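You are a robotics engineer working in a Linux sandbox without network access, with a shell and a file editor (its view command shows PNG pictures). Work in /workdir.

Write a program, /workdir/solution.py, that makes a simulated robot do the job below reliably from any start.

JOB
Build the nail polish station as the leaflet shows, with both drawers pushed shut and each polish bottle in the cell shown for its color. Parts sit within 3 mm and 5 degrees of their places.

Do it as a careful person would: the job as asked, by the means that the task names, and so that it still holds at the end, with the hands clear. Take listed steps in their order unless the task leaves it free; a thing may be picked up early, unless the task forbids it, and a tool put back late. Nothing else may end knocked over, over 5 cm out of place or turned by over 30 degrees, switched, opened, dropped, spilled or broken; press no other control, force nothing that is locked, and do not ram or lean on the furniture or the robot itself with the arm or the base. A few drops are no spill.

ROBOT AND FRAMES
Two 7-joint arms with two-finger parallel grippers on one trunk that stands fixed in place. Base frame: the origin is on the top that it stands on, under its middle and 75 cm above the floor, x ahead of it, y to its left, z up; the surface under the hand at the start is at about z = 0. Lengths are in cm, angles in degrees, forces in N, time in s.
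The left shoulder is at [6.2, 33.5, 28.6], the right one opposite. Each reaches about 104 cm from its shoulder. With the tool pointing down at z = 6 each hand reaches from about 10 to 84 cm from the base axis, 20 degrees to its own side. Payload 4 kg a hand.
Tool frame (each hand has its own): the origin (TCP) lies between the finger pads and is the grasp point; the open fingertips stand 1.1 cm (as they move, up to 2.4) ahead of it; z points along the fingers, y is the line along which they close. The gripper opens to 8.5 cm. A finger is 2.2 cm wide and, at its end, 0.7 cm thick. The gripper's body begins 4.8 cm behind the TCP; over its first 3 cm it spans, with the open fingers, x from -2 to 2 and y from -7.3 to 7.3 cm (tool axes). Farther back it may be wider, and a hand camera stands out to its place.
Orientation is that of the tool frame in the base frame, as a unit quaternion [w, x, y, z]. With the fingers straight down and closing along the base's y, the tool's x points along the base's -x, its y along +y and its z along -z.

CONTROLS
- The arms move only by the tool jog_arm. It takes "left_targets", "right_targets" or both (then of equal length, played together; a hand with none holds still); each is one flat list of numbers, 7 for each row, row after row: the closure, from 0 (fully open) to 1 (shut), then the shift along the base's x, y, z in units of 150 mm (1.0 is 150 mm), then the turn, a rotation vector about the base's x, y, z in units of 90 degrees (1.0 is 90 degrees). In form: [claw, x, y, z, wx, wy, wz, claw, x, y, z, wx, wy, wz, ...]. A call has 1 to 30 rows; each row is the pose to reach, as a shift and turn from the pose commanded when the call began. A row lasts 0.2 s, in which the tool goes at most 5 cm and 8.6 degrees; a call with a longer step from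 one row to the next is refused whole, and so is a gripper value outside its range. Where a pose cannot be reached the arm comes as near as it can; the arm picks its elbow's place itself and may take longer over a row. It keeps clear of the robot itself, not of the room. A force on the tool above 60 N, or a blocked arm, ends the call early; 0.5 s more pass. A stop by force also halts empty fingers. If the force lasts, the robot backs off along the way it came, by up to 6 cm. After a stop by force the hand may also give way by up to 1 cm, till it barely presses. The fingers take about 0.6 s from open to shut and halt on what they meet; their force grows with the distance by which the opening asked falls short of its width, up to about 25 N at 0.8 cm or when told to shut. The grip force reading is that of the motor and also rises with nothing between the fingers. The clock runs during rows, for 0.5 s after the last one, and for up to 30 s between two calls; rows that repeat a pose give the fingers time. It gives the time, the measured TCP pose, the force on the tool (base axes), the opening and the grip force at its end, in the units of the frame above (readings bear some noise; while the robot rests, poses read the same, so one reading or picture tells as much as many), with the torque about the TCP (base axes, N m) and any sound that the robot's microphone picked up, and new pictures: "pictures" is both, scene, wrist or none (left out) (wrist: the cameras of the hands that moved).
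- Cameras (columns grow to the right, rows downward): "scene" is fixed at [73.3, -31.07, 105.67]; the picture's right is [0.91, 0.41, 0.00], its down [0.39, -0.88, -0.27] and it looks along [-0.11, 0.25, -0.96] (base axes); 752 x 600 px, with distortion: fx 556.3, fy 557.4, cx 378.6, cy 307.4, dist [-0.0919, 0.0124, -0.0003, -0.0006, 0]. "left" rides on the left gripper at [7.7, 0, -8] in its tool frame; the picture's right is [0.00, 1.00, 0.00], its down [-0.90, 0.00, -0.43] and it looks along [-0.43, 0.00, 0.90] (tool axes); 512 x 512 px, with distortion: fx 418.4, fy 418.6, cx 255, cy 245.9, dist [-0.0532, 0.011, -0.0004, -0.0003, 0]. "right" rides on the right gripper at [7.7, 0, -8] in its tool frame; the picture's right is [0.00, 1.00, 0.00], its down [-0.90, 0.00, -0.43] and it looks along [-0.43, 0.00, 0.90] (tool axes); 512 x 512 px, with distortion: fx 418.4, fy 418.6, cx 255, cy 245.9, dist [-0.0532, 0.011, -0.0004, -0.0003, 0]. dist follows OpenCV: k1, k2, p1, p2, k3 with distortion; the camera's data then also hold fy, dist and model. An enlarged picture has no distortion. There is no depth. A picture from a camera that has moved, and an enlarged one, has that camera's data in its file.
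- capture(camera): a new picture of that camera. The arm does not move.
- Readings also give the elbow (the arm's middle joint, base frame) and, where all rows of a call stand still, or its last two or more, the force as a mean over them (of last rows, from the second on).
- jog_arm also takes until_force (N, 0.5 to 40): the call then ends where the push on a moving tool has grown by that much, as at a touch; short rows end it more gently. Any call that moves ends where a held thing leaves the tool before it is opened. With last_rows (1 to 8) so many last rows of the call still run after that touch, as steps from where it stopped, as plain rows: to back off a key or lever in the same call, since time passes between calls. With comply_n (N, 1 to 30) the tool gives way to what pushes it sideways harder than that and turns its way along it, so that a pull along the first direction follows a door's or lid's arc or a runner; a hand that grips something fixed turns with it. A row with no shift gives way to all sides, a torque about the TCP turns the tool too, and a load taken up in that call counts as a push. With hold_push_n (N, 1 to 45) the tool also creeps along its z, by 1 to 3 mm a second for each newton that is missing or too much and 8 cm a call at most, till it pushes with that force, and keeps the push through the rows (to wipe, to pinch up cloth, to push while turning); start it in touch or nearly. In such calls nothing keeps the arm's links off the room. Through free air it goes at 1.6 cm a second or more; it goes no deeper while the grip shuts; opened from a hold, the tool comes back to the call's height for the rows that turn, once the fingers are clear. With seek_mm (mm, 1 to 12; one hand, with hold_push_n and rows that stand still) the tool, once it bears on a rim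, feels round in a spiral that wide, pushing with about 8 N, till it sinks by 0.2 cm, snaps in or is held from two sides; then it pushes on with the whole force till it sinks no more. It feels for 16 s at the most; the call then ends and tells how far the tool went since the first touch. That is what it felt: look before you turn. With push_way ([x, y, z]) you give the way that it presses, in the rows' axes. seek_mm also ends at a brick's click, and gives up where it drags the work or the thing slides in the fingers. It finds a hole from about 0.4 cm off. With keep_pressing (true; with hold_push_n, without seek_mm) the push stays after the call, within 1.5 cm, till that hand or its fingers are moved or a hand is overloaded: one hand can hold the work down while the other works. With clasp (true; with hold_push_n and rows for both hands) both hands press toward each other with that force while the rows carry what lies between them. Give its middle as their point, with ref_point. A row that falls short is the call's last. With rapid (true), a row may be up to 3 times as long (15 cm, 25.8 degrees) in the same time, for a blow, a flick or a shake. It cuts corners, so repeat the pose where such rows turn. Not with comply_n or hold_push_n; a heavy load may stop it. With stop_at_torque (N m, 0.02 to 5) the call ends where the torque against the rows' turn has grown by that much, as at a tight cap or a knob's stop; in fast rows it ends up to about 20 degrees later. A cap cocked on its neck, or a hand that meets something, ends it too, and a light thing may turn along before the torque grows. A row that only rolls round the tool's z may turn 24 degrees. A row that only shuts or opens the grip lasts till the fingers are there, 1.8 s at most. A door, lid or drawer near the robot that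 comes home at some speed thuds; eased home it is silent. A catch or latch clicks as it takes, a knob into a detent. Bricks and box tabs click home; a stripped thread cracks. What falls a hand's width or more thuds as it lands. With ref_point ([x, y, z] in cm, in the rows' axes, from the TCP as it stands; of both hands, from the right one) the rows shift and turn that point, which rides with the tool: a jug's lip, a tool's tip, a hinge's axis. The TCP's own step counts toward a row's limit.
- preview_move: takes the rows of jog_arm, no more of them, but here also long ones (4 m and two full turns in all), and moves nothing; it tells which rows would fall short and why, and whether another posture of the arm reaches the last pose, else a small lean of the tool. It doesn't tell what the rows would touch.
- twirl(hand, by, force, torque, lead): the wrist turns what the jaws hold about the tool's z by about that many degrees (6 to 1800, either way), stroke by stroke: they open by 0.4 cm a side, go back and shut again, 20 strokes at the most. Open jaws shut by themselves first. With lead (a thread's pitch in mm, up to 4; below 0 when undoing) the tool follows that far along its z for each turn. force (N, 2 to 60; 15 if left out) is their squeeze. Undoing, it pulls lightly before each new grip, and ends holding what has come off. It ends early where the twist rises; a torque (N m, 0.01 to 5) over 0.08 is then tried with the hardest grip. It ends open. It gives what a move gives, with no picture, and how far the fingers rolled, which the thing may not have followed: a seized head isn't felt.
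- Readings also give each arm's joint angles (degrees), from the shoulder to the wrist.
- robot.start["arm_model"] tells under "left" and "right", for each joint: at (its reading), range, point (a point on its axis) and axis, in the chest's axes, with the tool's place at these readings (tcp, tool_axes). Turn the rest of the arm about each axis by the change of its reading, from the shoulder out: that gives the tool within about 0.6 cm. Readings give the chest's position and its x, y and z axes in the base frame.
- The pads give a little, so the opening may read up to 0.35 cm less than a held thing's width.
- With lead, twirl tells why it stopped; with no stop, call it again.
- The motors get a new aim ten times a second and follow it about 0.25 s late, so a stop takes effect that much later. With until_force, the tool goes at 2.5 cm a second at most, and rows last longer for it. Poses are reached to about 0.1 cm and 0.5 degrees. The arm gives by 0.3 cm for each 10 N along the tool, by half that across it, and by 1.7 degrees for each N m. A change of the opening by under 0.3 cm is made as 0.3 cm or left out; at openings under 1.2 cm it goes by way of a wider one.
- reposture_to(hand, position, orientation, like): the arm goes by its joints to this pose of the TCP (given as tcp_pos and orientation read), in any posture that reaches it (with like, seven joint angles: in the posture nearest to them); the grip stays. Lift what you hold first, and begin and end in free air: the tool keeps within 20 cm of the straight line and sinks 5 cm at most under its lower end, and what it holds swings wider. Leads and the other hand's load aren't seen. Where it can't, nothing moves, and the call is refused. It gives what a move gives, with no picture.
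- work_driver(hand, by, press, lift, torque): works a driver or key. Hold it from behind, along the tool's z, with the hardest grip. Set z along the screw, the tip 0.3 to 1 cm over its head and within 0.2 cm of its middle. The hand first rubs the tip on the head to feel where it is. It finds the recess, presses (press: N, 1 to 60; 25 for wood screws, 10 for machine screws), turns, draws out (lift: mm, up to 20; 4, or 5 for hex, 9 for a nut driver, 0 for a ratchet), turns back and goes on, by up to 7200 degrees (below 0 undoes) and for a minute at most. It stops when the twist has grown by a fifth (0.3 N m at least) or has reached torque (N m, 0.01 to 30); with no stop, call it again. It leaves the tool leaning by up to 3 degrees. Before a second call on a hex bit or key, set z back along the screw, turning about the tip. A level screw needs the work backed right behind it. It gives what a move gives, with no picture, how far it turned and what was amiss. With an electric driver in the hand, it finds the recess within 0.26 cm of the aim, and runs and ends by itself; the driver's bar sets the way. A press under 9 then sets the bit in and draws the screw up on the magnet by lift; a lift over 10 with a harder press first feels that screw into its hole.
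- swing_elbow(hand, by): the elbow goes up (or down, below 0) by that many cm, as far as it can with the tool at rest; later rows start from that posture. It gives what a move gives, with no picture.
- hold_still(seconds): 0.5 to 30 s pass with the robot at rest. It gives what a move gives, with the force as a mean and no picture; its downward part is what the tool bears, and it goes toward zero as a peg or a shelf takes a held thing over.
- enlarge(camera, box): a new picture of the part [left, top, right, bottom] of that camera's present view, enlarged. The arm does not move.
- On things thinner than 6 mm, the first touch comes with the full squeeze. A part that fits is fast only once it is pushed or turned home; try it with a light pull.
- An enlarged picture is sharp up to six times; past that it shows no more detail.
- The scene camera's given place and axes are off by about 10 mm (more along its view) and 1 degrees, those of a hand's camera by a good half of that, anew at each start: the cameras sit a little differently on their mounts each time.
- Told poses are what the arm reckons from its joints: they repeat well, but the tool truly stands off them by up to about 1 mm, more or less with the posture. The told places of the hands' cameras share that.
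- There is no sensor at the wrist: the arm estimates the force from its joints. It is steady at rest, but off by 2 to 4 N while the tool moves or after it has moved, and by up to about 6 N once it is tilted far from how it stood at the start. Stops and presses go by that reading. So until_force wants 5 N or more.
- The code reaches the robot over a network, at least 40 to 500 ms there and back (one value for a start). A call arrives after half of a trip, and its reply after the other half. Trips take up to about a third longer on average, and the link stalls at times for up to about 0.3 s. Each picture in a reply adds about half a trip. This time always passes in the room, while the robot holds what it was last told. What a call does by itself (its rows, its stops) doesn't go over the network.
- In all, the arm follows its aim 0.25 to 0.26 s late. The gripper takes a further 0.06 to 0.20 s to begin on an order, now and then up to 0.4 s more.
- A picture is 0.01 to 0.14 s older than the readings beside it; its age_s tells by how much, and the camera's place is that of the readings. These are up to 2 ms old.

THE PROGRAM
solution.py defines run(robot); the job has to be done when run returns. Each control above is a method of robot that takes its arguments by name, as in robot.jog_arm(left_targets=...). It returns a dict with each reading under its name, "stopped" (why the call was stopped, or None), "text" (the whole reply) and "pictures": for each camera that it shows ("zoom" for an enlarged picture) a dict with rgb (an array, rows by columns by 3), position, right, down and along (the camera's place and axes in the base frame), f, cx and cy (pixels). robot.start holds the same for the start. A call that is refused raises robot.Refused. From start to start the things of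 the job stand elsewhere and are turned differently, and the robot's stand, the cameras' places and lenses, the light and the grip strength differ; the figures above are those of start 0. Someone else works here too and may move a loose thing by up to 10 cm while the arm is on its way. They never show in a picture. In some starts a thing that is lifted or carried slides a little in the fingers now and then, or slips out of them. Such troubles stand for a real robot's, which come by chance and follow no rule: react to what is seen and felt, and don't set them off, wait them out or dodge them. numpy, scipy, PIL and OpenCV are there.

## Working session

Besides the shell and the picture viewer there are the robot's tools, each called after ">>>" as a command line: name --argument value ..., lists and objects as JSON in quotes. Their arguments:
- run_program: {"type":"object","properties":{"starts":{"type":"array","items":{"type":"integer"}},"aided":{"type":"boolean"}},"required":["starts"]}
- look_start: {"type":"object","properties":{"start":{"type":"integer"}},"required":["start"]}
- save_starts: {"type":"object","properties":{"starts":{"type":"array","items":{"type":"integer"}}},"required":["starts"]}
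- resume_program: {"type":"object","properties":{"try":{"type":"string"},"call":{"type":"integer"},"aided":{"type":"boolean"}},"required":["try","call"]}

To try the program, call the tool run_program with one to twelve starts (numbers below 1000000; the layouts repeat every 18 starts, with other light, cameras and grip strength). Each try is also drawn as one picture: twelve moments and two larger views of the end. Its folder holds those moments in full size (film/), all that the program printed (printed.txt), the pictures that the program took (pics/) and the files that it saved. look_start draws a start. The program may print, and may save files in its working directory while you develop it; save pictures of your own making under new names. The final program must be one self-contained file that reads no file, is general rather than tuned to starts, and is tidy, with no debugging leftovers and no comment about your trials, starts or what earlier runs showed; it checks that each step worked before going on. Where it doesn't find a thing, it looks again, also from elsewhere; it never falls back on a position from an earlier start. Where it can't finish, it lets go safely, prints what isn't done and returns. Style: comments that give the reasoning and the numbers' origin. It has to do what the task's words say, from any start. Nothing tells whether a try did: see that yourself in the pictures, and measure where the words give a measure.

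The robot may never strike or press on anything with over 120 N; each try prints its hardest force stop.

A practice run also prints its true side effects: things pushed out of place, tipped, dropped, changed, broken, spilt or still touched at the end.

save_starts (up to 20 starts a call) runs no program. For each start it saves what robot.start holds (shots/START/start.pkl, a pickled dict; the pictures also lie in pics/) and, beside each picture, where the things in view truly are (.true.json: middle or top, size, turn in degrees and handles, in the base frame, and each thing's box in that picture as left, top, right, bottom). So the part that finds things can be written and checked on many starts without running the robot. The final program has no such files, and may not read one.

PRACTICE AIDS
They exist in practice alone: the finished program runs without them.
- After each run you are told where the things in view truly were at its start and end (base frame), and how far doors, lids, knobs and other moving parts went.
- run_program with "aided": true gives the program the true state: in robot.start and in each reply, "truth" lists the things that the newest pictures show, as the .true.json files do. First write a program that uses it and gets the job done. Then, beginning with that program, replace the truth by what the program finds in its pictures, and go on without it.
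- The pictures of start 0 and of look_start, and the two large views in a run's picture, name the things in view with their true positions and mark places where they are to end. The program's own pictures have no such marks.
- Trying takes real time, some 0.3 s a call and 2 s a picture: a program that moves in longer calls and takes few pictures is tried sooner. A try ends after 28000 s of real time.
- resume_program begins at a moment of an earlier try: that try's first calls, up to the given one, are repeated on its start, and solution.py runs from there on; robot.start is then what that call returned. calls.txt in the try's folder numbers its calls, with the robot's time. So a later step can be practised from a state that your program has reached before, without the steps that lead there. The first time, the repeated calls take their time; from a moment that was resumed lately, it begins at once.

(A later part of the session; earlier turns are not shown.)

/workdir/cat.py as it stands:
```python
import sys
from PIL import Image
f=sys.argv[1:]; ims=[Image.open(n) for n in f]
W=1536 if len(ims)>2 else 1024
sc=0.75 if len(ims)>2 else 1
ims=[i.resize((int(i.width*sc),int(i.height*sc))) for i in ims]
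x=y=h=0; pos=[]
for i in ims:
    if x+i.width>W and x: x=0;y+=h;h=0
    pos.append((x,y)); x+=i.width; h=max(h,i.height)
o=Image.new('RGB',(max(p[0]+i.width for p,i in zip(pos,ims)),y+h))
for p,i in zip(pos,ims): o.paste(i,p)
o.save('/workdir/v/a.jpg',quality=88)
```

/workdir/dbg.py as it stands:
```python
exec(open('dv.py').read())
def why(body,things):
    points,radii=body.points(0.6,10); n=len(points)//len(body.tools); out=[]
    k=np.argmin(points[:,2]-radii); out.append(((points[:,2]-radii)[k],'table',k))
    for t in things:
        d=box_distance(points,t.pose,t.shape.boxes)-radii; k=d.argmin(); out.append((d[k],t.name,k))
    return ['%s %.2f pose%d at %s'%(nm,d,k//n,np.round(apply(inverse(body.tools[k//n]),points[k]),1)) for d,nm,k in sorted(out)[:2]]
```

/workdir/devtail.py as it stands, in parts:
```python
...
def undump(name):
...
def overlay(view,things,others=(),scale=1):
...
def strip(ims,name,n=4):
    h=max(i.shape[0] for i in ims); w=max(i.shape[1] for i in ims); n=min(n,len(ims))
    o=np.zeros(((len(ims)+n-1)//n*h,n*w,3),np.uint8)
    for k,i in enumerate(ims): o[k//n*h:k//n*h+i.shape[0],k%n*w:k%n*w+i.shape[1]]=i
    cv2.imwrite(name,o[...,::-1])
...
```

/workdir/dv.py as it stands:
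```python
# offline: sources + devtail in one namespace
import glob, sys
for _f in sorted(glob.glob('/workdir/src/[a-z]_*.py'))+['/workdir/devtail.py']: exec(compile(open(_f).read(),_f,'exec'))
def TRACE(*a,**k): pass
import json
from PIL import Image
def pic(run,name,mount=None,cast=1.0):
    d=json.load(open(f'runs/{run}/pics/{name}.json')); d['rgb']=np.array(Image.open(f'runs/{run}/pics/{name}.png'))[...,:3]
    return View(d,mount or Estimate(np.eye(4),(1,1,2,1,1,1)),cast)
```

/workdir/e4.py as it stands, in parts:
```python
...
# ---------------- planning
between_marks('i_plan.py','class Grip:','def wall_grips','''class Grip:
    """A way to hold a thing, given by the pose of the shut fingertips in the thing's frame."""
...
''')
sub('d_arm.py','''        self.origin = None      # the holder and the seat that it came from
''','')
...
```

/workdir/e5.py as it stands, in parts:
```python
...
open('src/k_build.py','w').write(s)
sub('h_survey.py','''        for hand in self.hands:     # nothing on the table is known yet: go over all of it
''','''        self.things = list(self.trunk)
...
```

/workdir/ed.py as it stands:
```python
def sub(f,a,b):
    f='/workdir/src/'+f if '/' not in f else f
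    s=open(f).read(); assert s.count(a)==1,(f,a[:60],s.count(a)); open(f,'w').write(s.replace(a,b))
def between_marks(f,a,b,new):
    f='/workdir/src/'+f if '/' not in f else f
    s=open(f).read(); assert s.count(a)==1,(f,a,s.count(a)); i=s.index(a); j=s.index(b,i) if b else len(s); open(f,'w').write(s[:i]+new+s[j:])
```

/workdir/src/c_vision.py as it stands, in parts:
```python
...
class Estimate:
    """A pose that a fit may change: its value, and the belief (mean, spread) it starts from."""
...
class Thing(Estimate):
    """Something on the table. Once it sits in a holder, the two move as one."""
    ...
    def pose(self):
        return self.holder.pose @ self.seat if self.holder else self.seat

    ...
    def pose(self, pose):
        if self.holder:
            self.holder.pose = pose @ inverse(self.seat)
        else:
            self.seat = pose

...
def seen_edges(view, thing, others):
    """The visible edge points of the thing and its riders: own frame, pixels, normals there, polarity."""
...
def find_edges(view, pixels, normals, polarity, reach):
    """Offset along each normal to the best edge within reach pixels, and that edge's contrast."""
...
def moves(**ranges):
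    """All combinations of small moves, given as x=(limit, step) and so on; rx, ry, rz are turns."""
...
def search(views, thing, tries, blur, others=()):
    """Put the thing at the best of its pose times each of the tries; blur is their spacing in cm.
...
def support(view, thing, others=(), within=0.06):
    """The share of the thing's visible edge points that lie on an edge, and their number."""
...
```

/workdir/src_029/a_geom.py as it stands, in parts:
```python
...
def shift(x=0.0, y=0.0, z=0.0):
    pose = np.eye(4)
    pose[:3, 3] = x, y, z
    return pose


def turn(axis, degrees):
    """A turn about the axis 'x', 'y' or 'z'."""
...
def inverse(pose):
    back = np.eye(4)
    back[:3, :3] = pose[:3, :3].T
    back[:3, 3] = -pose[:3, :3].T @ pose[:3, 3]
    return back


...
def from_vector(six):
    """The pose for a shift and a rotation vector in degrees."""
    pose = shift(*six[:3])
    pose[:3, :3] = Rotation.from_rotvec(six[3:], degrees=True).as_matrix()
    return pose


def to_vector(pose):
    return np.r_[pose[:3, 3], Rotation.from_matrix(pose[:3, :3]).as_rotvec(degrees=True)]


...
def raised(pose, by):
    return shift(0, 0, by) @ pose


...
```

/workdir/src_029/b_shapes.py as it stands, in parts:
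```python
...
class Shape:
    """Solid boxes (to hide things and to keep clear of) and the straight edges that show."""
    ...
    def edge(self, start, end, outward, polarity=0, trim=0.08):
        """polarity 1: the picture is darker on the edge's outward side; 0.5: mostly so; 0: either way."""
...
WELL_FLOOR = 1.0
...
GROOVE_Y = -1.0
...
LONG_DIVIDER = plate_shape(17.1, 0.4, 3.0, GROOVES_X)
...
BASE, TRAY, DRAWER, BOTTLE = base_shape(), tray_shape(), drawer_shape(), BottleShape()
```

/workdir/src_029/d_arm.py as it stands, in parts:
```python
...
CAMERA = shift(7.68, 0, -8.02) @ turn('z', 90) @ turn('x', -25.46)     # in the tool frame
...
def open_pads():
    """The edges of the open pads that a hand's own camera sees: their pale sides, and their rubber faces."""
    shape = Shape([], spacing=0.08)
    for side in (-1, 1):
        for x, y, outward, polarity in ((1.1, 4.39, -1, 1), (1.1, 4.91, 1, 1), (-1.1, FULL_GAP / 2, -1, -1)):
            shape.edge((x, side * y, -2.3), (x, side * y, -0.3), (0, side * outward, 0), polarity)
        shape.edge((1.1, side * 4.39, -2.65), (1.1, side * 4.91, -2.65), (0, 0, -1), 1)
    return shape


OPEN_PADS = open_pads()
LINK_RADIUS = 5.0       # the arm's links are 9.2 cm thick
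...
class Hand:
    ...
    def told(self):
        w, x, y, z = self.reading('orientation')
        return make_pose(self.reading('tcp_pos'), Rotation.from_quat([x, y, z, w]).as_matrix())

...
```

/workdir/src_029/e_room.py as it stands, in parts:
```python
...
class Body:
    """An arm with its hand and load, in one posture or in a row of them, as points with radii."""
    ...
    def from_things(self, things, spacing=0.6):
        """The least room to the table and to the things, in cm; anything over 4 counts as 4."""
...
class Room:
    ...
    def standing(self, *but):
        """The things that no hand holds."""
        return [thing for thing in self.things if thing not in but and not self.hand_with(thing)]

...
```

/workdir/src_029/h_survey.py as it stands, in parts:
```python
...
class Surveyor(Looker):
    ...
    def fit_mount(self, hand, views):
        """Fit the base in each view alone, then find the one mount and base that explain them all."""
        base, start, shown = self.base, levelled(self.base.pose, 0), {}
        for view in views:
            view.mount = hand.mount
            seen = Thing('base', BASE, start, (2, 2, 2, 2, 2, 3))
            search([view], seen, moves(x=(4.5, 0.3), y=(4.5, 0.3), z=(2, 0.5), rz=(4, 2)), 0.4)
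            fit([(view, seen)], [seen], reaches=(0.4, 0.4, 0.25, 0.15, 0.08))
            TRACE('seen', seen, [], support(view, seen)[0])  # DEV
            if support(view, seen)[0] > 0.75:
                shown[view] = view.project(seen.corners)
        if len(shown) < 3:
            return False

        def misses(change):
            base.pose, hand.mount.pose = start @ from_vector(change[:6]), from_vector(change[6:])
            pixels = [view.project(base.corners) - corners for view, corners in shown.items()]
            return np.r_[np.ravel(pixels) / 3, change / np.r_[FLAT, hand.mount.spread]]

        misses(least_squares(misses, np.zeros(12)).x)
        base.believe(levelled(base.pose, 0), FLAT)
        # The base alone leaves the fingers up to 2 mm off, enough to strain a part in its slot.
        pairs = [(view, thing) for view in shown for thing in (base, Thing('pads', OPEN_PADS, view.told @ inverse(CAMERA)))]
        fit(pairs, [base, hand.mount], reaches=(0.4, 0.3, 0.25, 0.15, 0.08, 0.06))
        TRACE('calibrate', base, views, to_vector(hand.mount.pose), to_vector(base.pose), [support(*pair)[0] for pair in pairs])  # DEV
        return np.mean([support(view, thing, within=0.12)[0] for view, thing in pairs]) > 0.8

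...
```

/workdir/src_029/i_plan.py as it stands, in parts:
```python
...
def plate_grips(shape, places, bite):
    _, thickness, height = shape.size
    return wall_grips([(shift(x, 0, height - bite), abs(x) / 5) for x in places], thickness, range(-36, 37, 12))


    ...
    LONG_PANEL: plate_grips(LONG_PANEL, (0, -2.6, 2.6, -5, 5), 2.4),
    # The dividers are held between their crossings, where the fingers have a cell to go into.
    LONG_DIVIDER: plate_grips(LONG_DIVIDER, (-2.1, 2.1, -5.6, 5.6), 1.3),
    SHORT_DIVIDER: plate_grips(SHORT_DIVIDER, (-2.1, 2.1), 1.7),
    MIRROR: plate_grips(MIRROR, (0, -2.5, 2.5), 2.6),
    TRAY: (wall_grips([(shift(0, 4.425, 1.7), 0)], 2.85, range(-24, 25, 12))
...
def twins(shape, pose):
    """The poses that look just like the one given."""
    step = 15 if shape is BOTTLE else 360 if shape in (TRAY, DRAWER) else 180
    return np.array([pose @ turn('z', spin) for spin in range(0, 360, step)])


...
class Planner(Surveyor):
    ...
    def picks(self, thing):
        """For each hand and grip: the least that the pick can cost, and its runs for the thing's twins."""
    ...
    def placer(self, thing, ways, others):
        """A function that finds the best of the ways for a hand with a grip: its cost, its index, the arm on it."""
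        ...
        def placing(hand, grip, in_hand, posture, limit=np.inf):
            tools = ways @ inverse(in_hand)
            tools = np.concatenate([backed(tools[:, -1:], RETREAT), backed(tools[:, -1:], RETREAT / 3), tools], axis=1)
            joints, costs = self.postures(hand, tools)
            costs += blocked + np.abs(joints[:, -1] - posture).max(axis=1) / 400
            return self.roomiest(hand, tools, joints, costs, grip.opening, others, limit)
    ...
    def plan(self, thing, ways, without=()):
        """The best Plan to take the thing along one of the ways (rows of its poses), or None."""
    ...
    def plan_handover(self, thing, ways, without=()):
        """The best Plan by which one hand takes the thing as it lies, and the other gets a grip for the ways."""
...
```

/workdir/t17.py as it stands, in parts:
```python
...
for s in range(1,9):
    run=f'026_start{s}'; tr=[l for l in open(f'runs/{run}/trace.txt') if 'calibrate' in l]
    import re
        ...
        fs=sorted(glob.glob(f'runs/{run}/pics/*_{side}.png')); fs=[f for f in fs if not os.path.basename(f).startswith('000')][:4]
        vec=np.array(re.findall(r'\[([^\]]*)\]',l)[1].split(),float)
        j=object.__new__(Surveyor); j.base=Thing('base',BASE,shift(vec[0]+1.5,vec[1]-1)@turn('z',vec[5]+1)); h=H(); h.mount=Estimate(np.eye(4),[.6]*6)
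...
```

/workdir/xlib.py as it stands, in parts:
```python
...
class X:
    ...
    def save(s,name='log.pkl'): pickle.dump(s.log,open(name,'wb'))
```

```bash
cd /workdir && cat > t18.py <<'E'
exec(open('dbg.py').read())
def TRACE(tag,t,v,*a,**k): print(tag,*[np.round(x,2) for x in a]) if tag!='seen' else print('seen',to_vector(t.pose),a[0])
class H: pass
_fit=fit
def fit(pairs,free,others=(),reaches=()):
    if len(free)==2: print('before',to_vector(free[1].pose),to_vector(free[0].pose))
    _fit(pairs,free,others,reaches)
    if len(free)==2: print('doubt',free[1].doubt,free[0].doubt)
run='029_start16'
for side in ('left','right'):
    fs=sorted(glob.glob(f'runs/{run}/pics/*_{side}.png')); fs=[f for f in fs if not os.path.basename(f).startswith('000')][:4]
    j=object.__new__(Surveyor); j.base=Thing('base',BASE,shift(54.76,-2.46)@turn('z',-17.8)); h=H(); h.mount=Estimate(np.eye(4),[.6]*6)
    print(j.fit_mount(h,[pic(run,os.path.basename(f)[:-4]) for f in fs]))
E
/usr/bin/time -v python t18.py 2>&1 | egrep -v "^\s" ; /usr/bin/time -f "%M kB" python t18.py 2>&1 | tail -1
```

```text
bash: line 342: /usr/bin/time: No such file or directory
bash: line 342: /usr/bin/time: No such file or directory
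```

```bash
cd /workdir && echo "import resource; print(resource.getrusage(resource.RUSAGE_SELF).ru_maxrss//1000,'MB')" >> t18.py; python t18.py
```

```text
seen [54.71 -1.98 -0.25 0.2 0.19 -17.61] 1.0
seen [54.31 -2.67 -0.13 -0.06 0.72 -18.01] 1.0
seen [55.03 -2.87 -0.16 -0.76 -0.14 -18] 0.9704968944099379
seen [55.24 -2.42 -0.17 0.07 -0.23 -17.59] 1.0
before [-0.27 0.12 -0.18 -0.07 -0.37 -0.05] [54.77 -2.46 0 0 0 -17.88]
doubt [0.02 0.01 0.01 0.01 0.05 0.11] [0 0 0.01 0.06 0.04 0.12]
calibrate [-0.21 0.22 -0.22 0.08 -0.44 -0.17] [54.76 -2.46 0.07 -0.19 0.17 -17.8] [1 0.93 1 0.95 0.97 0.95 1 0.93]
True
seen [54.58 -3.41 0.35 0.44 -0.35 -17.77] 1.0
seen [55.16 -2.47 0.99 0.04 0.69 -17.6] 0.9953416149068323
seen [54.81 -1.71 1.09 -0.4 0.02 -17.64] 1.0
seen [53.54 -1.95 0.24 -0.34 -0.19 -17.74] 0.9953416149068323
before [0.02 0.62 1.07 0.1 -0.06 0.28] [54.66 -2.28 0 0 0 -17.91]
doubt [0.03 0.01 0.01 0.02 0.08 0.15] [0 0 0.01 0.1 0.05 0.17]
calibrate [0.32 0.64 1.21 0.17 -0.91 2.16] [54.68 -2.25 -0.11 0.57 0.2 -19.95] [0.86 0.93 0.88 1 0.98 1 0.88 0.99]
True
149 MB
```

```bash
cd /workdir && cat > t19.py <<'E'
exec(open('dbg.py').read())
run='029_start16'
ims=[]
for vec in ([0.02,0.62,1.07,0.1,-0.06,0.28],[0.32,0.64,1.21,0.17,-0.91,2.16]):
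    v=pic(run,'032_right',Estimate(from_vector(np.array(vec)),[.6]*6)); v.rgb=np.uint8(np.clip(v.rgb*1.8,0,255))
    ims.append(overlay(v,[Thing('pads',OPEN_PADS,v.told@inverse(CAMERA))],(),2)[560:])
strip(ims,'v/a.jpg',1)
E
python t19.py
```

```text
(no output)
```

View /workdir/v/a.jpg

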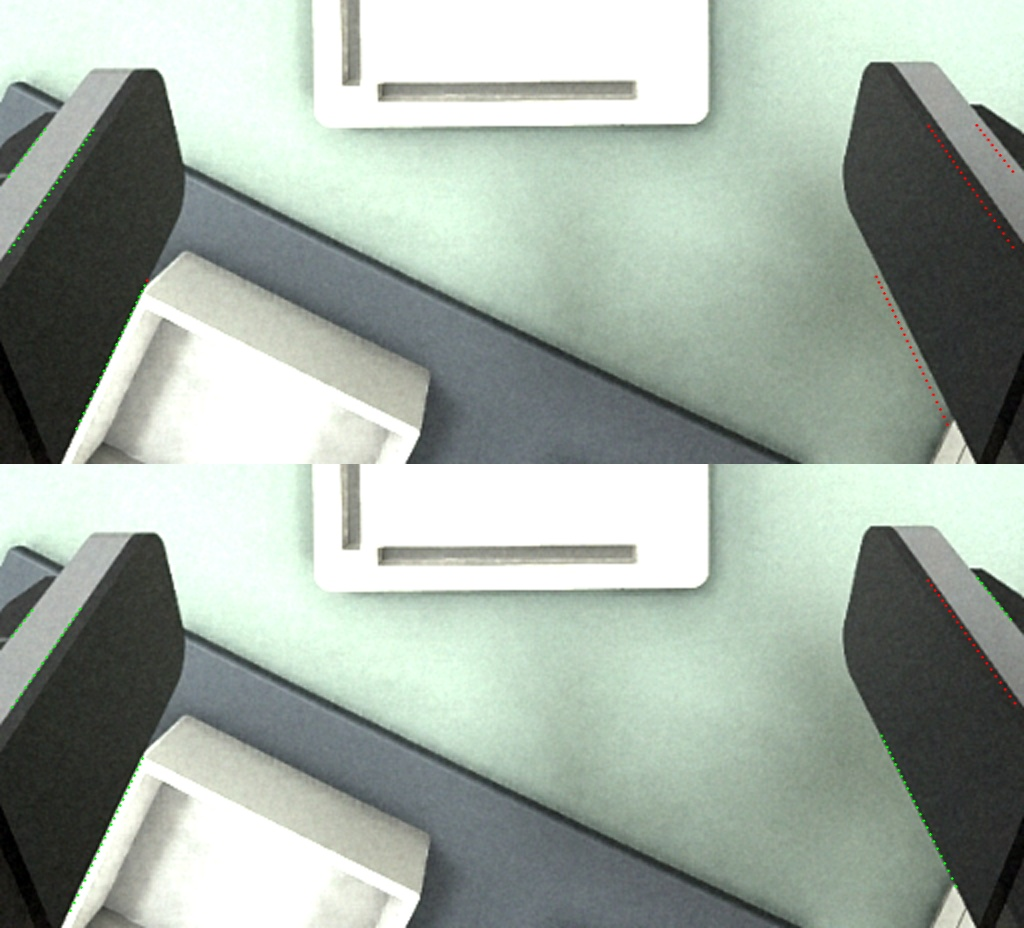

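```bash
cd /workdir && cat > t19.py <<'E'
exec(open('dbg.py').read())
import re
sh=Shape([],spacing=0.05)
for side in (-1,1): sh.edge((1.0,side*4.42,1.0),(1.0,side*4.85,1.0),(0,0,1),0)
for run in sorted(glob.glob('runs/029_start*'))+sorted(glob.glob('runs/026_start*')):
    tr=[l for l in open(f'{run}/trace.txt') if 'calibrate' in l]
    for side,l in zip(('left','right'),tr[:2]):
        vec=np.array(re.findall(r'\[([^\]]*)\]',l)[0].split(),float)
        fs=sorted(glob.glob(f'{run}/pics/*_{side}.png')); fs=[f for f in fs if not os.path.basename(f).startswith('000')][:4]
        out=[]
        for f in fs:
            v=pic(run[5:],os.path.basename(f)[:-4],Estimate(from_vector(vec),[.6]*6))
            own,px,n,pol=seen_edges(v,Thing('p',sh,v.told@inverse(CAMERA)),())
            o,c=find_edges(v,px,n,pol,12)
            out.append([np.median(o[own[:,1]<0]),np.median(o[own[:,1]>0])])
        print(run[5:],side,vec,np.median(out,axis=0))
E
python t19.py
```

```text
029_start1 left [0.07 -0.38 -1.11 0.11 0.19 0.98] [-1.91 -2.99]
029_start1 right [0.25 -0.46 -0.94 0.05 0.19 0.57] [-3.94 -4.18]
029_start10 left [-0.17 0.12 -0.34 0.04 -0.16 0.23] [-3.09 -3.86]
029_start10 right [-0.05 0.09 0.47 -0.03 0.4 -0.41] [-7.73 -6.14]
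029_start11 left [-0.51 0.41 -0.52 0.27 -0.49 0.48] [-5.96 -4.99]
029_start12 left [0.73 0.03 -1.45 -0.06 0.18 0.27] [-4.02 -4.41]
029_start12 right [0.26 0.02 0.74 -0.2 -0.15 0.05] [-2.4 -2.64]
029_start13 left [-0.8 0.44 0.53 -0.54 -0.04 -0] [-2.25 -3.51]
029_start13 right [0.18 0.01 -1.29 0.03 -0.16 0.42] [-0.42 -2.99]
029_start14 left [0.19 -0.22 0.05 0.17 0.25 0.13] [-3.53 -4.35]
029_start14 right [0.55 0.33 -0.11 -0.12 0.22 0.19] [-2.57 -4.2]
029_start15 left [-0.03 0.18 -0.92 -0.48 0.44 -0.35] [-4.42 -3.92]
029_start15 right [-0.56 -0.01 -0.13 -0.63 0.08 -0.16] [-1.48 -1.71]
029_start16 left [-0.21 0.22 -0.22 0.08 -0.44 -0.17] [-4.19 -3.01]
029_start16 right [0.32 0.64 1.21 0.17 -0.91 2.16] [4.5 -6.27]
029_start17 left [-0.29 0.07 -0.31 -0.17 1.34 0.9] [-2.23 -4.56]
029_start17 right [-0.3 0.31 0.83 0.16 0.11 0.54] [-0.82 -0.94]
029_start5 left [-0.01 -0.45 -1.43 0.31 1.09 -0.05] [-4.67 -4.08]
029_start9 left [0.22 -0.29 -0.97 0.55 0.34 -0.24] [-2.4 -2.01]
029_start9 right [0.35 0.25 0.58 0.1 0.09 -1.29] [-4.96 -1.14]
026_start1 left [0.04 -0.37 -1.15 0.06 0.28 0.83] [-3.53 -3.52]
026_start1 right [0.12 -0.49 -0.9 0.01 0.48 -0.04] [-4.48 -1.52]
026_start2 left [-0.5 -0.32 0.4 0 0.74 -0.39] [-5.29 -2.52]
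026_start2 right [-0.3 -0.14 0.32 -0.05 -0.47 0.9] [-2.3 -5]
026_start3 left [0.17 -0.01 -0.1 0.02 -0.05 -0.09] [-4.95 -3.5]
026_start3 right [-0.26 0.16 0.58 0.92 0.1 -0.04] [-3.89 -4.41]
026_start4 left [-0.28 0.76 -1.34 -0.44 0.49 -0.02] [-4.62 -4.1]
026_start4 right [0.1 -0.01 -0.14 -0.06 0.48 -0.23] [-3.33 -1.9]
026_start5 left [0.1 0.68 -0.77 2.27 1.02 -0.84] [-0.93 -0.21]
026_start5 right [-0.09 0.38 -0.85 1.78 1.33 -0.54] nan
026_start6 left [0.21 0.14 0.44 0.06 0.9 -0.49] [-5.09 -1.54]
026_start6 right [0.44 -0.33 0.21 0.01 0.4 0.1] [-5.96 -4.88]
026_start7 left [0.2 0.08 0.65 0.12 1.14 -0.48] [-4.32 -1.91]
026_start7 right [0.07 -0.25 -1.26 -0.27 -0.07 -0.83] [-2.4 -2.61]
026_start8 left [0.15 0.01 -0.01 -0.06 0.19 0.45] [-4.12 -4.43]
026_start8 right [-0.1 -0.29 0.87 0.62 -0.24 0.07] [-3.98 -5.7]
numpy/_core/fromnumeric.py:3860: RuntimeWarning: Mean of empty slice.
  return _methods._mean(a, axis=axis, dtype=dtype,
numpy/_core/_methods.py:144: RuntimeWarning: invalid value encountered in scalar divide
  ret = ret.dtype.type(ret / rcount)
```

```bash
cd /workdir && python - <<'E'
exec(open('ed.py').read())
sub('d_arm.py','''        shape.edge((1.1, side * 4.39, -2.65), (1.1, side * 4.91, -2.65), (0, 0, -1), 1)
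''','''        shape.edge((1.1, side * 4.39, -2.65), (1.1, side * 4.91, -2.65), (0, 0, -1), 1)
    shape.spacing = 0.02    # the rounded tips are short, but nothing else shows the camera's twist so well
    for side in (-1, 1):
        shape.edge((0.93, side * 4.33, 0.94), (0.93, side * 4.91, 0.94), (0, 0, 1))
''')
sub('h_survey.py','''        # The base alone leaves the fingers up to 2 mm off, enough to strain a part in its slot.
        pairs = [(view, thing) for view in shown for thing in (base, Thing('pads', OPEN_PADS, view.told @ inverse(CAMERA)))]
        fit(pairs, [base, hand.mount], reaches=(0.4, 0.3, 0.25, 0.15, 0.08, 0.06))
''','''        # The base alone leaves the fingers up to 4 mm off, enough to strain a part in its slot.
        pairs, offsets = [], []
        for view in shown:
            pads = Thing('pads', OPEN_PADS, view.told @ inverse(CAMERA))
            seen = Thing('pads', OPEN_PADS, pads.pose)
            search([view], seen, moves(x=(0.6, 0.06), y=(0.6, 0.06), z=(0.6, 0.1)), 0.06)
            pairs += [(view, base), (view, pads)]
            offsets.append((inverse(seen.pose) @ pads.pose)[:3, 3])
        hand.mount.pose = inverse(CAMERA) @ shift(*np.median(offsets, axis=0)) @ CAMERA @ hand.mount.pose
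        fit(pairs, [base, hand.mount], reaches=(0.4, 0.3, 0.25, 0.15, 0.08, 0.06))
''')
E
cat > t17.py <<'E'
exec(open('dbg.py').read())
import re
def TRACE(tag,t,v,*a,**k):
    if tag!='seen': print(*[np.round(x,2) for x in a],end='')
class H: pass
for run in sorted(glob.glob('runs/029_start*'))+sorted(glob.glob('runs/026_start*')):
    tr=[l for l in open(f'{run}/trace.txt') if 'calibrate' in l]
    for side,l in zip(('left','right'),tr[:2]):
        fs=sorted(glob.glob(f'{run}/pics/*_{side}.png')); fs=[f for f in fs if not os.path.basename(f).startswith('000')][:4]
        if len(fs)<4: continue
        vec=np.array(re.findall(r'\[([^\]]*)\]',l)[1].split(),float)
        j=object.__new__(Surveyor); j.base=Thing('base',BASE,shift(vec[0]+1.5,vec[1]-1)@turn('z',vec[5]+1)); h=H(); h.mount=Estimate(np.eye(4),[.6]*6)
        print(run[5:],side[0],end=' '); print('' if j.fit_mount(h,[pic(run[5:],os.path.basename(f)[:-4]) for f in fs]) else 'BAD',flush=True)
E
time python t17.py
```

```text
029_start1 l [0.04 -0.37 -1.14 0.12 0.26 0.83] [48.75 -4.67 0.06 0.26 0.17 70.3] [0.93 0.94 0.93 0.96 0.92 0.96 0.98 0.95]
029_start1 r [0.24 -0.48 -0.91 0.02 0.23 0.49] [48.82 -4.81 -0.06 0.13 0.19 70.18] [1 0.99 0.97 1 1 1 1 1]
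029_start10 l [-0.19 0.11 -0.34 0.04 -0.13 0.17] [53.93 -3.83 0.06 0.11 -0 150.39] [1 0.98 1 0.98 1 0.98 1 0.99]
029_start10 r [-0.03 0.04 0.56 -0.09 0.35 -0.3] [53.73 -3.81 -0.11 0.03 0.31 150.63] [0.99 0.97 1 1 0.98 0.98 0.72 1]
029_start11 l [-0.46 0.36 -0.46 0.23 -0.59 0.7] [44.76 3.2 0.14 0.01 0.24 -13.15] [1 0.9 0.99 0.96 0.97 0.97 0.99 0.94]
029_start12 l [0.74 0.01 -1.42 -0.09 0.17 0.28] [52.34 -5.87 0.08 0.04 0.35 -116.6] [1 0.93 0.98 0.95 0.97 0.96 1 0.97]
029_start12 r [0.26 0.03 0.72 -0.18 -0.14 0.03] [52.45 -5.97 -0.07 0.05 0.2 -116.52] [1 0.98 1 1 0.98 0.99 1 1]
029_start13 l [-0.82 0.45 0.53 -0.53 0.02 -0.13] [45.97 -5.28 0.01 0.04 0.07 -24.5] [1 1 1 0.99 0.94 1 1 1]
029_start13 r [0.11 0.03 -1.32 0.05 -0 0.08] [45.96 -5.31 -0.09 0 0.03 -24.6] [0.8 0.99 0.83 1 0.92 1 1 0.99]
029_start14 l [0.17 -0.23 0.06 0.15 0.3 0.02] [54.94 -6.54 0.08 0.21 -0.04 23.12] [1 0.93 1 0.96 1 0.97 1 0.97]
029_start14 r [0.51 0.32 -0.11 -0.12 0.32 -0.03] [54.76 -6.56 -0.03 0.19 -0.05 23.16] [1 0.96 1 0.97 1 0.97 1 0.95]
029_start15 l [-0.02 0.16 -0.89 -0.5 0.42 -0.3] [57.95 0.88 0.06 0.12 0.03 70.06] [1 0.95 0.98 0.95 1 0.97 1 0.93]
029_start15 r [-0.53 0 -0.14 -0.62 0.02 -0.03] [57.89 0.94 -0.08 0.02 -0.17 69.93] [0.9 0.96 0.97 1 1 1 0.99 1]
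029_start16 l [-0.14 0.2 -0.19 0.06 -0.61 0.18] [54.76 -2.46 0.05 -0.07 0.16 -18.17] [1 0.95 1 0.96 0.97 0.96 1 0.95]
029_start16 r [-0 0.71 1.11 0.29 -0.06 0.53] [54.65 -2.29 -0.13 0.09 0.04 -18.13] [0.32 0.96 0.99 1 0.43 1 1 0.99]
029_start17 l [-0.37 0.07 -0.3 -0.16 1.53 0.51] [49.49 -2.66 0.03 -0.09 0.03 19.42] [0.98 1 1 0.98 1 1 1 1]
029_start17 r [-0.29 0.34 0.78 0.19 0.08 0.58] [49.6 -2.59 -0.14 0.05 -0.12 19.44] [0.98 1 1 1 1 0.99 0.98 1]
029_start5 l [0 -0.48 -1.38 0.28 1.07 -0.02] [47.66 -3.44 0.04 0.15 0.17 91.41] [1 1 1 0.99 0.98 1 1 1]
029_start9 l [0.23 -0.28 -0.98 0.56 0.31 -0.18] [59.66 -4.17 0.02 -0.12 0.17 -145.23] [1 0.99 0.98 1 1 1 1 0.95]
029_start9 r [0.39 0.25 0.59 0.1 -0.02 -1.06] [59.85 -4.17 -0.08 0.01 -0.2 -144.82] [1 0.95 0.99 1 0.96 1 0.79 1]
026_start1 l [0.04 -0.38 -1.14 0.05 0.28 0.81] [48.72 -4.68 0.07 0.18 0.08 70.31] [0.94 0.94 0.93 0.95 0.91 0.96 0.95 0.97]
026_start1 r [0.19 -0.5 -0.89 0 0.33 0.29] [48.82 -4.81 -0.09 0.07 0.1 70.4] [1 0.99 0.97 1 1 1 1 1]
026_start2 l [-0.43 -0.33 0.4 -0.01 0.55 -0] [54.41 -3.36 0.03 -0.12 -0.23 -164.45] [1 1 1 1 1 0.99 0.98 0.99]
026_start2 r [-0.35 -0.14 0.32 -0.04 -0.36 0.65] [54.26 -3.18 -0.01 -0.1 0.19 -164.84] [0.98 0.97 1 1 1 1 1 1]
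026_start3 l [0.2 -0.02 -0.08 0 -0.13 0.07] [56.17 2.71 0.03 -0.17 0.16 -70.57] [1 0.96 1 0.97 1 0.96 1 0.97]
026_start3 r [-0.28 0.15 0.6 0.91 0.13 -0.1] [56.24 2.61 -0.04 -0.17 -0.01 -70.53] [1 0.92 1 1 0.99 0.98 1 1]
026_start4 l [-0.26 0.72 -1.29 -0.48 0.45 0.06] [48.85 -4.92 0.06 0.16 0.04 25.42] [1 0.95 0.95 0.95 1 0.95 1 0.95]
026_start4 r [0.13 0.01 -0.16 -0.04 0.4 -0.08] [48.77 -5.01 -0.08 -0.01 -0.01 25.53] [0.95 0.98 1 1 1 1 1 1]
026_start5 l [-0 -0.48 -1.39 0.28 1.09 -0.03] [47.66 -3.44 0.04 0.15 0.15 91.43] [1 1 1 1 0.98 1 1 1]
026_start6 l [0.31 0.14 0.46 0.05 0.65 0.03] [46.42 -1.25 -0.06 -0.32 0.31 35.26] [0.93 0.99 0.96 1 1 1 0.62 1]
026_start6 r [0.44 -0.36 0.25 -0.03 0.39 0.12] [46.55 -1.21 -0 -0 0.06 35.17] [0.99 0.92 1 0.97 1 0.91 1 0.97]
026_start7 l [0.26 0.09 0.64 0.13 0.98 -0.16] [57.85 -0.56 0.05 -0.04 -0.15 -152.07] [1 1 0.98 1 1 0.96 0.87 0.99]
026_start7 r [0.11 -0.26 -1.24 -0.29 -0.18 -0.6] [57.78 -0.42 -0.04 -0.19 -0.04 -152.05] [0.9 0.95 1 0.96 1 0.95 1 0.95]
026_start8 l [0.15 -0.01 0.01 -0.09 0.18 0.46] [47.44 -4.53 0.05 -0.01 0.14 -36.47] [1 1 0.98 0.99 1 1 1 1]
026_start8 r [-0.15 -0.31 0.89 0.6 -0.13 -0.19] [47.32 -4.46 -0.05 -0.09 0.21 -36.51] [0.99 0.98 1 1 0.99 1 1 1]
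real	1m17.574s
user	1m19.661s
sys	0m4.417s
```

```bash
cd /workdir && python - <<'E'
exec(open('ed.py').read())
sub('h_survey.py',"support(view, thing, within=0.12)[0] for view, thing in pairs]) > 0.8","support(view, thing, within=0.2)[0] for view, thing in pairs]) > 0.8")
E
for s in 10 12; do grep -n "CK" runs/029_start$s/trace.txt | tail -11 | head -2; done; grep -A12 "no grip on the long" runs/029_start9/trace.txt | cut -c1-170; grep -A5 "no grip on the long" runs/029_start17/trace.txt | cut -c1-170
python - <<'E'
from PIL import Image
import glob
ims=[Image.open(sorted(glob.glob(f'/workdir/runs/029_start{s}/tr/*trouble.jpg'))[-1]) for s in (10,12)]
o=Image.new('RGB',(1504,600)); [o.paste(i,(752*k,0)) for k,i in enumerate(ims)]; o.save('/workdir/v/a.jpg',quality=90)
E
```

```text
257:257 c331 t636 CK  the second drawer
259:259 c332 t636 CK  trouble
251:251 c328 t686 CK  the second drawer
253:253 c329 t686 CK  trouble
245 c305 t593 trouble  no grip on the long divider suits both where it is and where it goes
246 c305 t593 CK  trouble
247 c305 t593 plan blue bottle right [-0 0 7.3 0 180 0] 0.12
248 c310 t603 bottle blue bottle 0.0 0.87 0.85
249 c310 t603 bottle blue bottle 90.0 0.65 0.2
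250 c310 t603 refit blue bottle True
251 c310 t603 approach blue bottle 0.28 0.44
252 c312 t605 bottle blue bottle 0.0 0.87 0.9
253 c312 t605 bottle blue bottle 90.0 0.76 0.34
254 c312 t605 refit blue bottle True
255 c312 t605 approach blue bottle 0.24 0.38
256 c314 t609 grip blue bottle 1.48 1.45
257 c319 t616 measure blue bottle [-0.14 -0 0.12 0.31 0.24 -0.03] [0.11 0.14 -0.06 -0.09 0.1 -0.03]
243 c315 t594 trouble  no grip on the long divider suits both where it is and where it goes
244 c315 t594 CK  trouble
245 c315 t594 plan long divider right [-7.02 0 3.65 0 144 0] 4.52
246 c325 t630 settle rack 0.89 535
247 c325 t630 approach long divider 0.04 0.04
248 c328 t635 grip long divider 0.39 0.4
```

View /workdir/v/a.jpg

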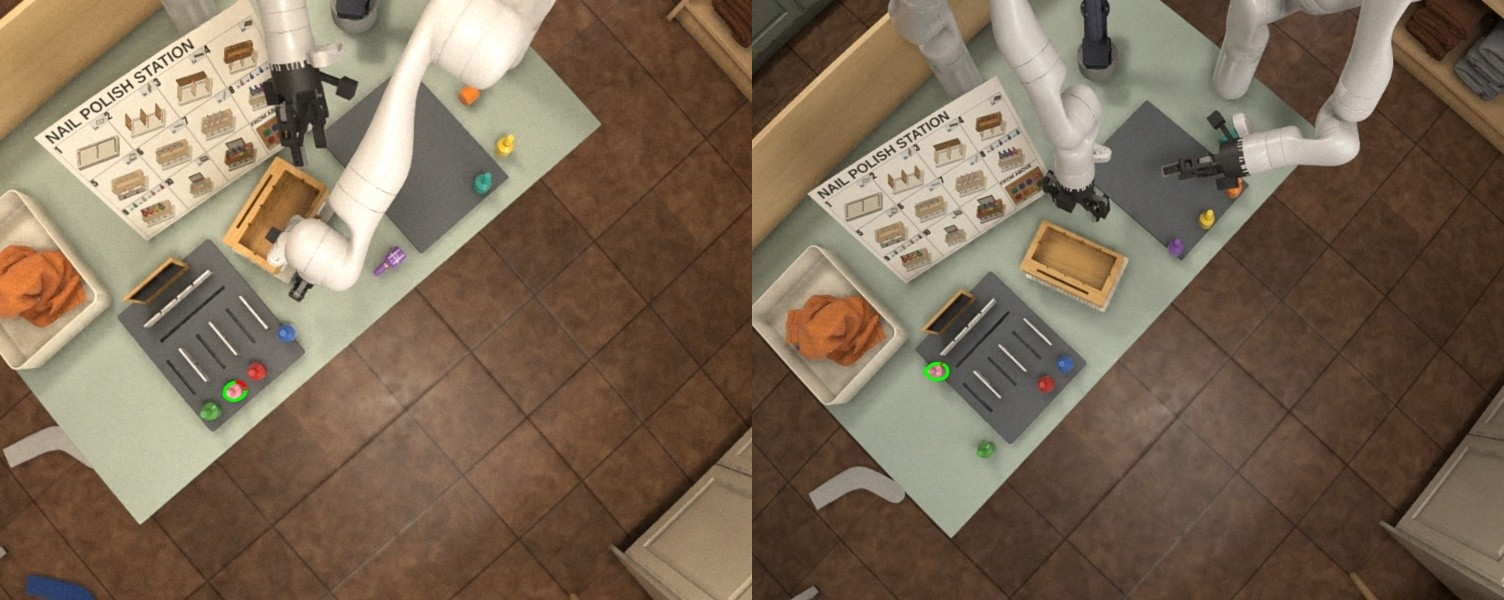

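```bash
cd /workdir && cat > t20.py <<'E'
exec(open('dbg.py').read())
def diag(job,thing,ways,n=8):
    others=job.standing(thing); placing=job.placer(thing,ways,others); out=[]
    for least,hand,grip,runs in job.picks(thing):
        if not np.isfinite(least): continue
        for k in np.flatnonzero(np.isfinite(runs[2]))[:24]:
            b=Body(hand,runs[1][k],runs[0][k],grip.opening); out.append((b.from_things(others,1.0),hand,grip,k,b,runs))
    for room,hand,grip,k,b,runs in sorted(out,key=lambda e:-e[0])[:n]:
        print(hand.name,to_vector(grip.tool),k,'%.1f'%runs[2][k],why(b,others)[0],'place',np.round(placing(hand,grip,inverse(grip.tool),runs[1][k,-1])[0],1))
def ins_ways(part,anchor,seat,depth,clear): return anchor.pose@np.array([[raised(t,clear),raised(t,depth),t] for t in twins(part.shape,seat)])
if __name__=='__main__':
  for run,c in (('029_start10',331),('029_start12',328)):
    job,_=undump(f'runs/{run}/ck_{c}.pkl'); t=job.plates[4]; ways=ins_ways(t,job.tray,shift(0,GROOVE_Y,WELL_FLOOR),3,6.5)
    print(run); diag(job,t,ways,6)
    t0=time.time(); print('plan',job.plan(t,ways),'handover',job.plan_handover(t,ways),time.time()-t0)
E
python t20.py
```

```text
029_start10
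right [-6.1 -0 4.06 -179.01 0 -18.82] 1 0.3 mirror -0.48 pose4 at [2 3.9 -6.1] place 0.3
right [6.1 0 4.06 -0 -168 -0] 0 0.3 mirror -0.48 pose4 at [2 3.9 -6.1] place 0.3
right [-6.1 0 4.06 0 168 0] 1 0.5 mirror -0.48 pose4 at [-2 -3.9 -6.1] place 0.3
right [6.1 -0 4.06 179.01 -0 -18.82] 0 0.5 mirror -0.48 pose4 at [-2 -3.9 -6.1] place 0.3
right [-2.6 -0 4.06 -179.01 0 -18.82] 1 0.4 mirror -0.48 pose4 at [-1.4 3.9 -6.1] place 0.3
right [2.6 0 4.06 -0 -168 -0] 0 0.4 mirror -0.48 pose4 at [-1.4 3.9 -6.1] place 0.3
plan None handover None 4.169493675231934
029_start12
left [-6.58 -0 3.91 -176.07 0 -37.42] 1 0.6 mirror -0.10 pose1 at [1.6 3.9 -1.9] place 0.7
left [6.58 0 3.91 -0 -156 -0] 0 0.6 mirror -0.10 pose1 at [1.6 3.9 -1.9] place 0.7
right [-6.58 -0 3.91 -176.07 0 -37.42] 1 0.7 mirror -0.10 pose1 at [1.6 3.9 -1.9] place 0.8
right [6.58 0 3.91 -0 -156 -0] 0 0.7 mirror -0.10 pose1 at [1.6 3.9 -1.9] place 0.8
right [-5.1 -0 4.06 179.01 -0 -18.82] 0 0.3 mirror -0.54 pose4 at [2 -3.9 -6.7] place 0.4
right [5.1 0 4.06 0 168 0] 1 0.3 mirror -0.54 pose4 at [2 -3.9 -6.7] place 0.4
plan None handover None 4.452288627624512
```

```bash
cd /workdir && python - <<'E'
exec(open('ed.py').read())
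sub('i_plan.py','''    # The dividers are held between their crossings, where the fingers have a cell to go into.
    LONG_DIVIDER: plate_grips(LONG_DIVIDER, (-2.1, 2.1, -5.6, 5.6), 1.3),
''','''    # The dividers are held between their crossings, where the fingers have a cell to go into.
    # In the rack the long one stands so near the mirror that only its ends can be got at.
    LONG_DIVIDER: plate_grips(LONG_DIVIDER, (-2.1, 2.1, -5.6, 5.6, -6.3, 6.3, -7.0, 7.0, -7.7, 7.7), 1.1),
''')
E
cat > t21.py <<'E'
exec(open('t20.py').read().split("if __name__")[0])
for run,c in (('029_start10',331),('029_start12',328)):
    job,_=undump(f'runs/{run}/ck_{c}.pkl'); t=job.plates[4]; ways=ins_ways(t,job.tray,shift(0,GROOVE_Y,WELL_FLOOR),3,6.5)
    print(run); diag(job,t,ways,24)
    t0=time.time(); p=job.plan(t,ways); print('plan',p and (p.hand.name,to_vector(p.grip.tool),p.cost),'handover',job.plan_handover(t,ways),time.time()-t0)
E
python t21.py | awk 'NR%2==0 || /plan|029/'
```

```text
029_start10
right [-8.2 -0 4.26 -179.01 0 -18.82] 1 0.3 mirror 0.88 pose1 at [2 4.1 -3.1] place inf
right [-8.2 0 4.26 0 168 0] 1 0.5 tray 0.69 pose4 at [9.9 0.6 -8.3] place inf
right [-7.5 0 4.26 0 168 0] 1 0.5 mirror 0.18 pose1 at [-2 -4.1 -3.1] place inf
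right [7.5 -0 4.26 179.01 -0 -18.82] 0 0.5 mirror 0.18 pose1 at [-2 -4.1 -3.1] place inf
right [-6.8 -0 4.26 -179.01 0 -18.82] 1 0.3 mirror -0.31 pose4 at [2 4.1 -4.1] place 0.5
right [-6.8 0 4.26 0 168 0] 1 0.5 mirror -0.31 pose4 at [-2 -4.1 -4.1] place 0.5
right [-6.58 -0 4.11 -176.07 0 -37.42] 1 0.5 tray -0.48 pose4 at [-5.8 -0.6 -8.1] place 0.5
left [-6.58 -0 4.11 -176.07 0 -37.42] 1 0.6 tray -0.48 pose4 at [-5.8 -0.6 -8.1] place 0.6
right [-8.68 -0 4.11 -176.07 0 -37.42] 1 0.5 tray -0.48 pose4 at [-5.8 -0.6 -8.1] place inf
left [-8.68 -0 4.11 -176.07 0 -37.42] 1 0.6 tray -0.48 pose4 at [-5.8 -0.6 -8.1] place inf
right [-6.1 -0 4.26 -179.01 0 -18.82] 1 0.3 mirror -0.36 pose4 at [1.4 4.1 -4.6] place 0.3
right [-6.1 0 4.26 0 168 0] 1 0.5 mirror -0.36 pose4 at [-1.4 -4.1 -4.6] place 0.3
plan None handover <__main__.Plan object at 0x7fa6a1a00830> 20.118880033493042
029_start12
right [8.2 0 4.26 -0 -168 -0] 0 0.5 mirror 0.88 pose1 at [2 4.1 -3.1] place inf
right [-8.2 0 4.26 0 168 0] 1 0.2 tray 0.74 pose4 at [9.9 1.8 -8.3] place inf
left [-7.28 -0 4.11 -176.07 0 -37.42] 1 0.6 mirror 0.59 pose1 at [1.5 3.4 -1.4] place 2.8
right [-7.28 -0 4.11 -176.07 0 -37.42] 1 0.7 mirror 0.59 pose1 at [1.5 3.4 -1.4] place 2.9
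left [7.98 0 4.11 -0 -156 -0] 0 0.6 tray 0.31 pose4 at [-5.8 -1.8 -8.1] place inf
right [-7.98 -0 4.11 -176.07 0 -37.42] 1 0.7 tray 0.31 pose4 at [-5.8 -1.8 -8.1] place inf
right [-7.5 0 4.26 0 168 0] 1 0.2 mirror 0.18 pose1 at [-2 -4.1 -3.1] place inf
right [-7.5 -0 4.26 -179.01 0 -18.82] 1 0.5 mirror 0.18 pose1 at [2 4.1 -3.1] place inf
left [-6.58 -0 4.11 -176.07 0 -37.42] 1 0.6 mirror -0.10 pose1 at [1.6 3.9 -1.9] place 0.7
right [-6.58 -0 4.11 -176.07 0 -37.42] 1 0.7 mirror -0.10 pose1 at [1.6 3.9 -1.9] place 0.8
right [-6.8 0 4.26 0 168 0] 1 0.2 mirror -0.31 pose4 at [-2 -4.1 -4.1] place 0.7
right [-6.8 -0 4.26 -179.01 0 -18.82] 1 0.5 mirror -0.31 pose4 at [2 4.1 -4.1] place 0.8
plan ('left', array([-7.28, -0, 4.11, -176.07, 0, -37.42]), np.float64(5.993541448579839)) handover <__main__.Plan object at 0x7fa6a19fde50> 25.217767477035522
```

```bash
cd /workdir && for s in 10 14 15 16 17 1; do echo == $s; grep -A4 " dragged " runs/029_start$s/trace.txt | grep -v " CK " | cut -c1-190; done; grep -A7 "trouble  the base is not" runs/029_start15/trace.txt | cut -c1-150
```

```text
== 10
79 c87 t205 dragged short panel [8 0 0 0 0 0] [-2.3 -1.7 2.4] stopped in row 9 (left hand): the force on the tool changed by as much as was asked; the commanded pose now lies on the row's li
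80 c91 t208 verify short panel 0.06 -0.08 [0.04 0.03 -0.07 0.56 0 0.09]
81 c91 t208 confirm base [1 1] [466 535]
82 c91 t208 confirm short panel [0.99 0.9] [125 124]
83 c92 t208 trouble  the base met something as it was dragged
--
91 c107 t247 dragged short panel [6 -2 0 0 0 0] [-3 -1.6 2.2] stopped in row 11 (left hand): the force on the tool changed by as much as was asked; the commanded pose now lies on the row's l
92 c111 t251 verify short panel 0.11 -0.07 [0.05 -0.08 -0.05 -0.9 0.22 -0.3]
93 c111 t251 confirm base [1 1] [470 479]
94 c111 t251 confirm short panel [0.98 0.94] [126 109]
95 c112 t251 trouble  the base met something as it was dragged
--
103 c127 t289 dragged short panel [2 0 0 0 0 0] [2.6 6.3 3.3] None
104 c131 t292 verify short panel 0.1 -0.06 [0.06 -0.05 -0.05 -0.58 -0.02 0.42]
105 c131 t292 confirm base [1 1] [492 528]
106 c131 t292 confirm short panel [1 0.98] [125 124]
== 14
80 c84 t207 dragged short panel [8 0 0 0 0 0] [5 -9.8 7.8] None
81 c88 t210 verify short panel 0.47 0.84 [-0.09 0.05 0.4 0.61 5.72 -0.13]
82 c88 t210 confirm base [1 1] [471 551]
83 c88 t210 confirm short panel [0.99 1] [133 112]
84 c89 t210 trouble  the short panel does not sit in its place
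--
120 c133 t296 dragged short panel [-2 0 0 0 0 0] [4 -7.1 1.8] None
121 c137 t300 verify short panel 0.07 -0.04 [-0.04 0.04 -0.03 0.28 -0.13 -0.19]
122 c137 t300 confirm base [1 1] [528 552]
123 c137 t300 confirm short panel [1 0.99] [122 109]
== 15
80 c83 t195 dragged short panel [-0.04 0.11 0 0 -0 45] [-0.2 -1.7 3.4] None
81 c87 t199 verify short panel 1.48 -2.27 [1.21 0.02 -0.41 -0.23 -20.14 -0.48]
82 c87 t199 confirm base [0.09 0.11] [469 526]
83 c88 t199 trouble  the base is not where it should show in the pictures
== 16
79 c85 t199 dragged short panel [-0.01 -0.04 0 -0 -0 -15] [0.5 0.1 3.3] None
80 c89 t202 verify short panel 0.11 -0.12 [0.06 0.06 -0.11 -0.03 0.14 -0.13]
81 c89 t202 confirm base [0.89 1] [471 533]
82 c89 t202 confirm short panel [0.98 0.92] [125 124]
== 17
80 c84 t198 dragged short panel [-3.99 -1.96 0 0 -0 -15] [6.7 -6.2 1] None
81 c88 t202 verify short panel 0.03 -0.06 [-0.02 0.01 -0.03 0.06 0.43 0.25]
82 c88 t202 confirm base [1 1] [527 519]
83 c88 t202 confirm short panel [0.94 0.98] [127 125]
== 1
79 c84 t199 dragged short panel [-2 -0 0 0 0 0] [5.1 -3.1 0.9] None
80 c88 t203 verify short panel 0.11 -0.06 [-0.05 0.09 -0.04 0.96 0.11 -0.14]
81 c88 t203 confirm base [1 1] [486 559]
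82 c88 t203 confirm short panel [0.98 1] [120 124]
83 c88 t199 trouble  the base is not where it should show in the pictures
84 c88 t199 CK  trouble
85 c93 t212 settle base 0.17 573
86 c95 t212 settle base 0.47 607
87 c96 t212 settle base 0.49 604
88 c97 t212 settle base 0.36 624
89 c101 t221 settle base 0.48 577
90 c102 t221 settle base 0.46 431
```

```bash
cd /workdir && python cat.py runs/029_start15/tr/08[4-9]_*.jpg runs/029_start15/tr/090_*.jpg 2>&1; ls runs/029_start15/tr | sed -n 12,24p | tr '\n' ' '; python - <<'E'
from PIL import Image
import glob
fs=sorted(glob.glob('/workdir/runs/029_start15/tr/08[5-9]_*.jpg'))[:4]
o=Image.new('RGB',(1600,400)); [o.paste(Image.open(f).resize((400,400)),(400*k,0)) for k,f in enumerate(fs)]; o.save('/workdir/v/a.jpg',quality=90)
E
```

```text
067_measure.jpg 071_verify.jpg 077_settle.jpg 081_verify.jpg 083_trouble.jpg 085_settle.jpg 086_settle.jpg 087_settle.jpg 088_settle.jpg 089_settle.jpg 090_settle.jpg 091_settle.jpg 092_settle.jpg 
```

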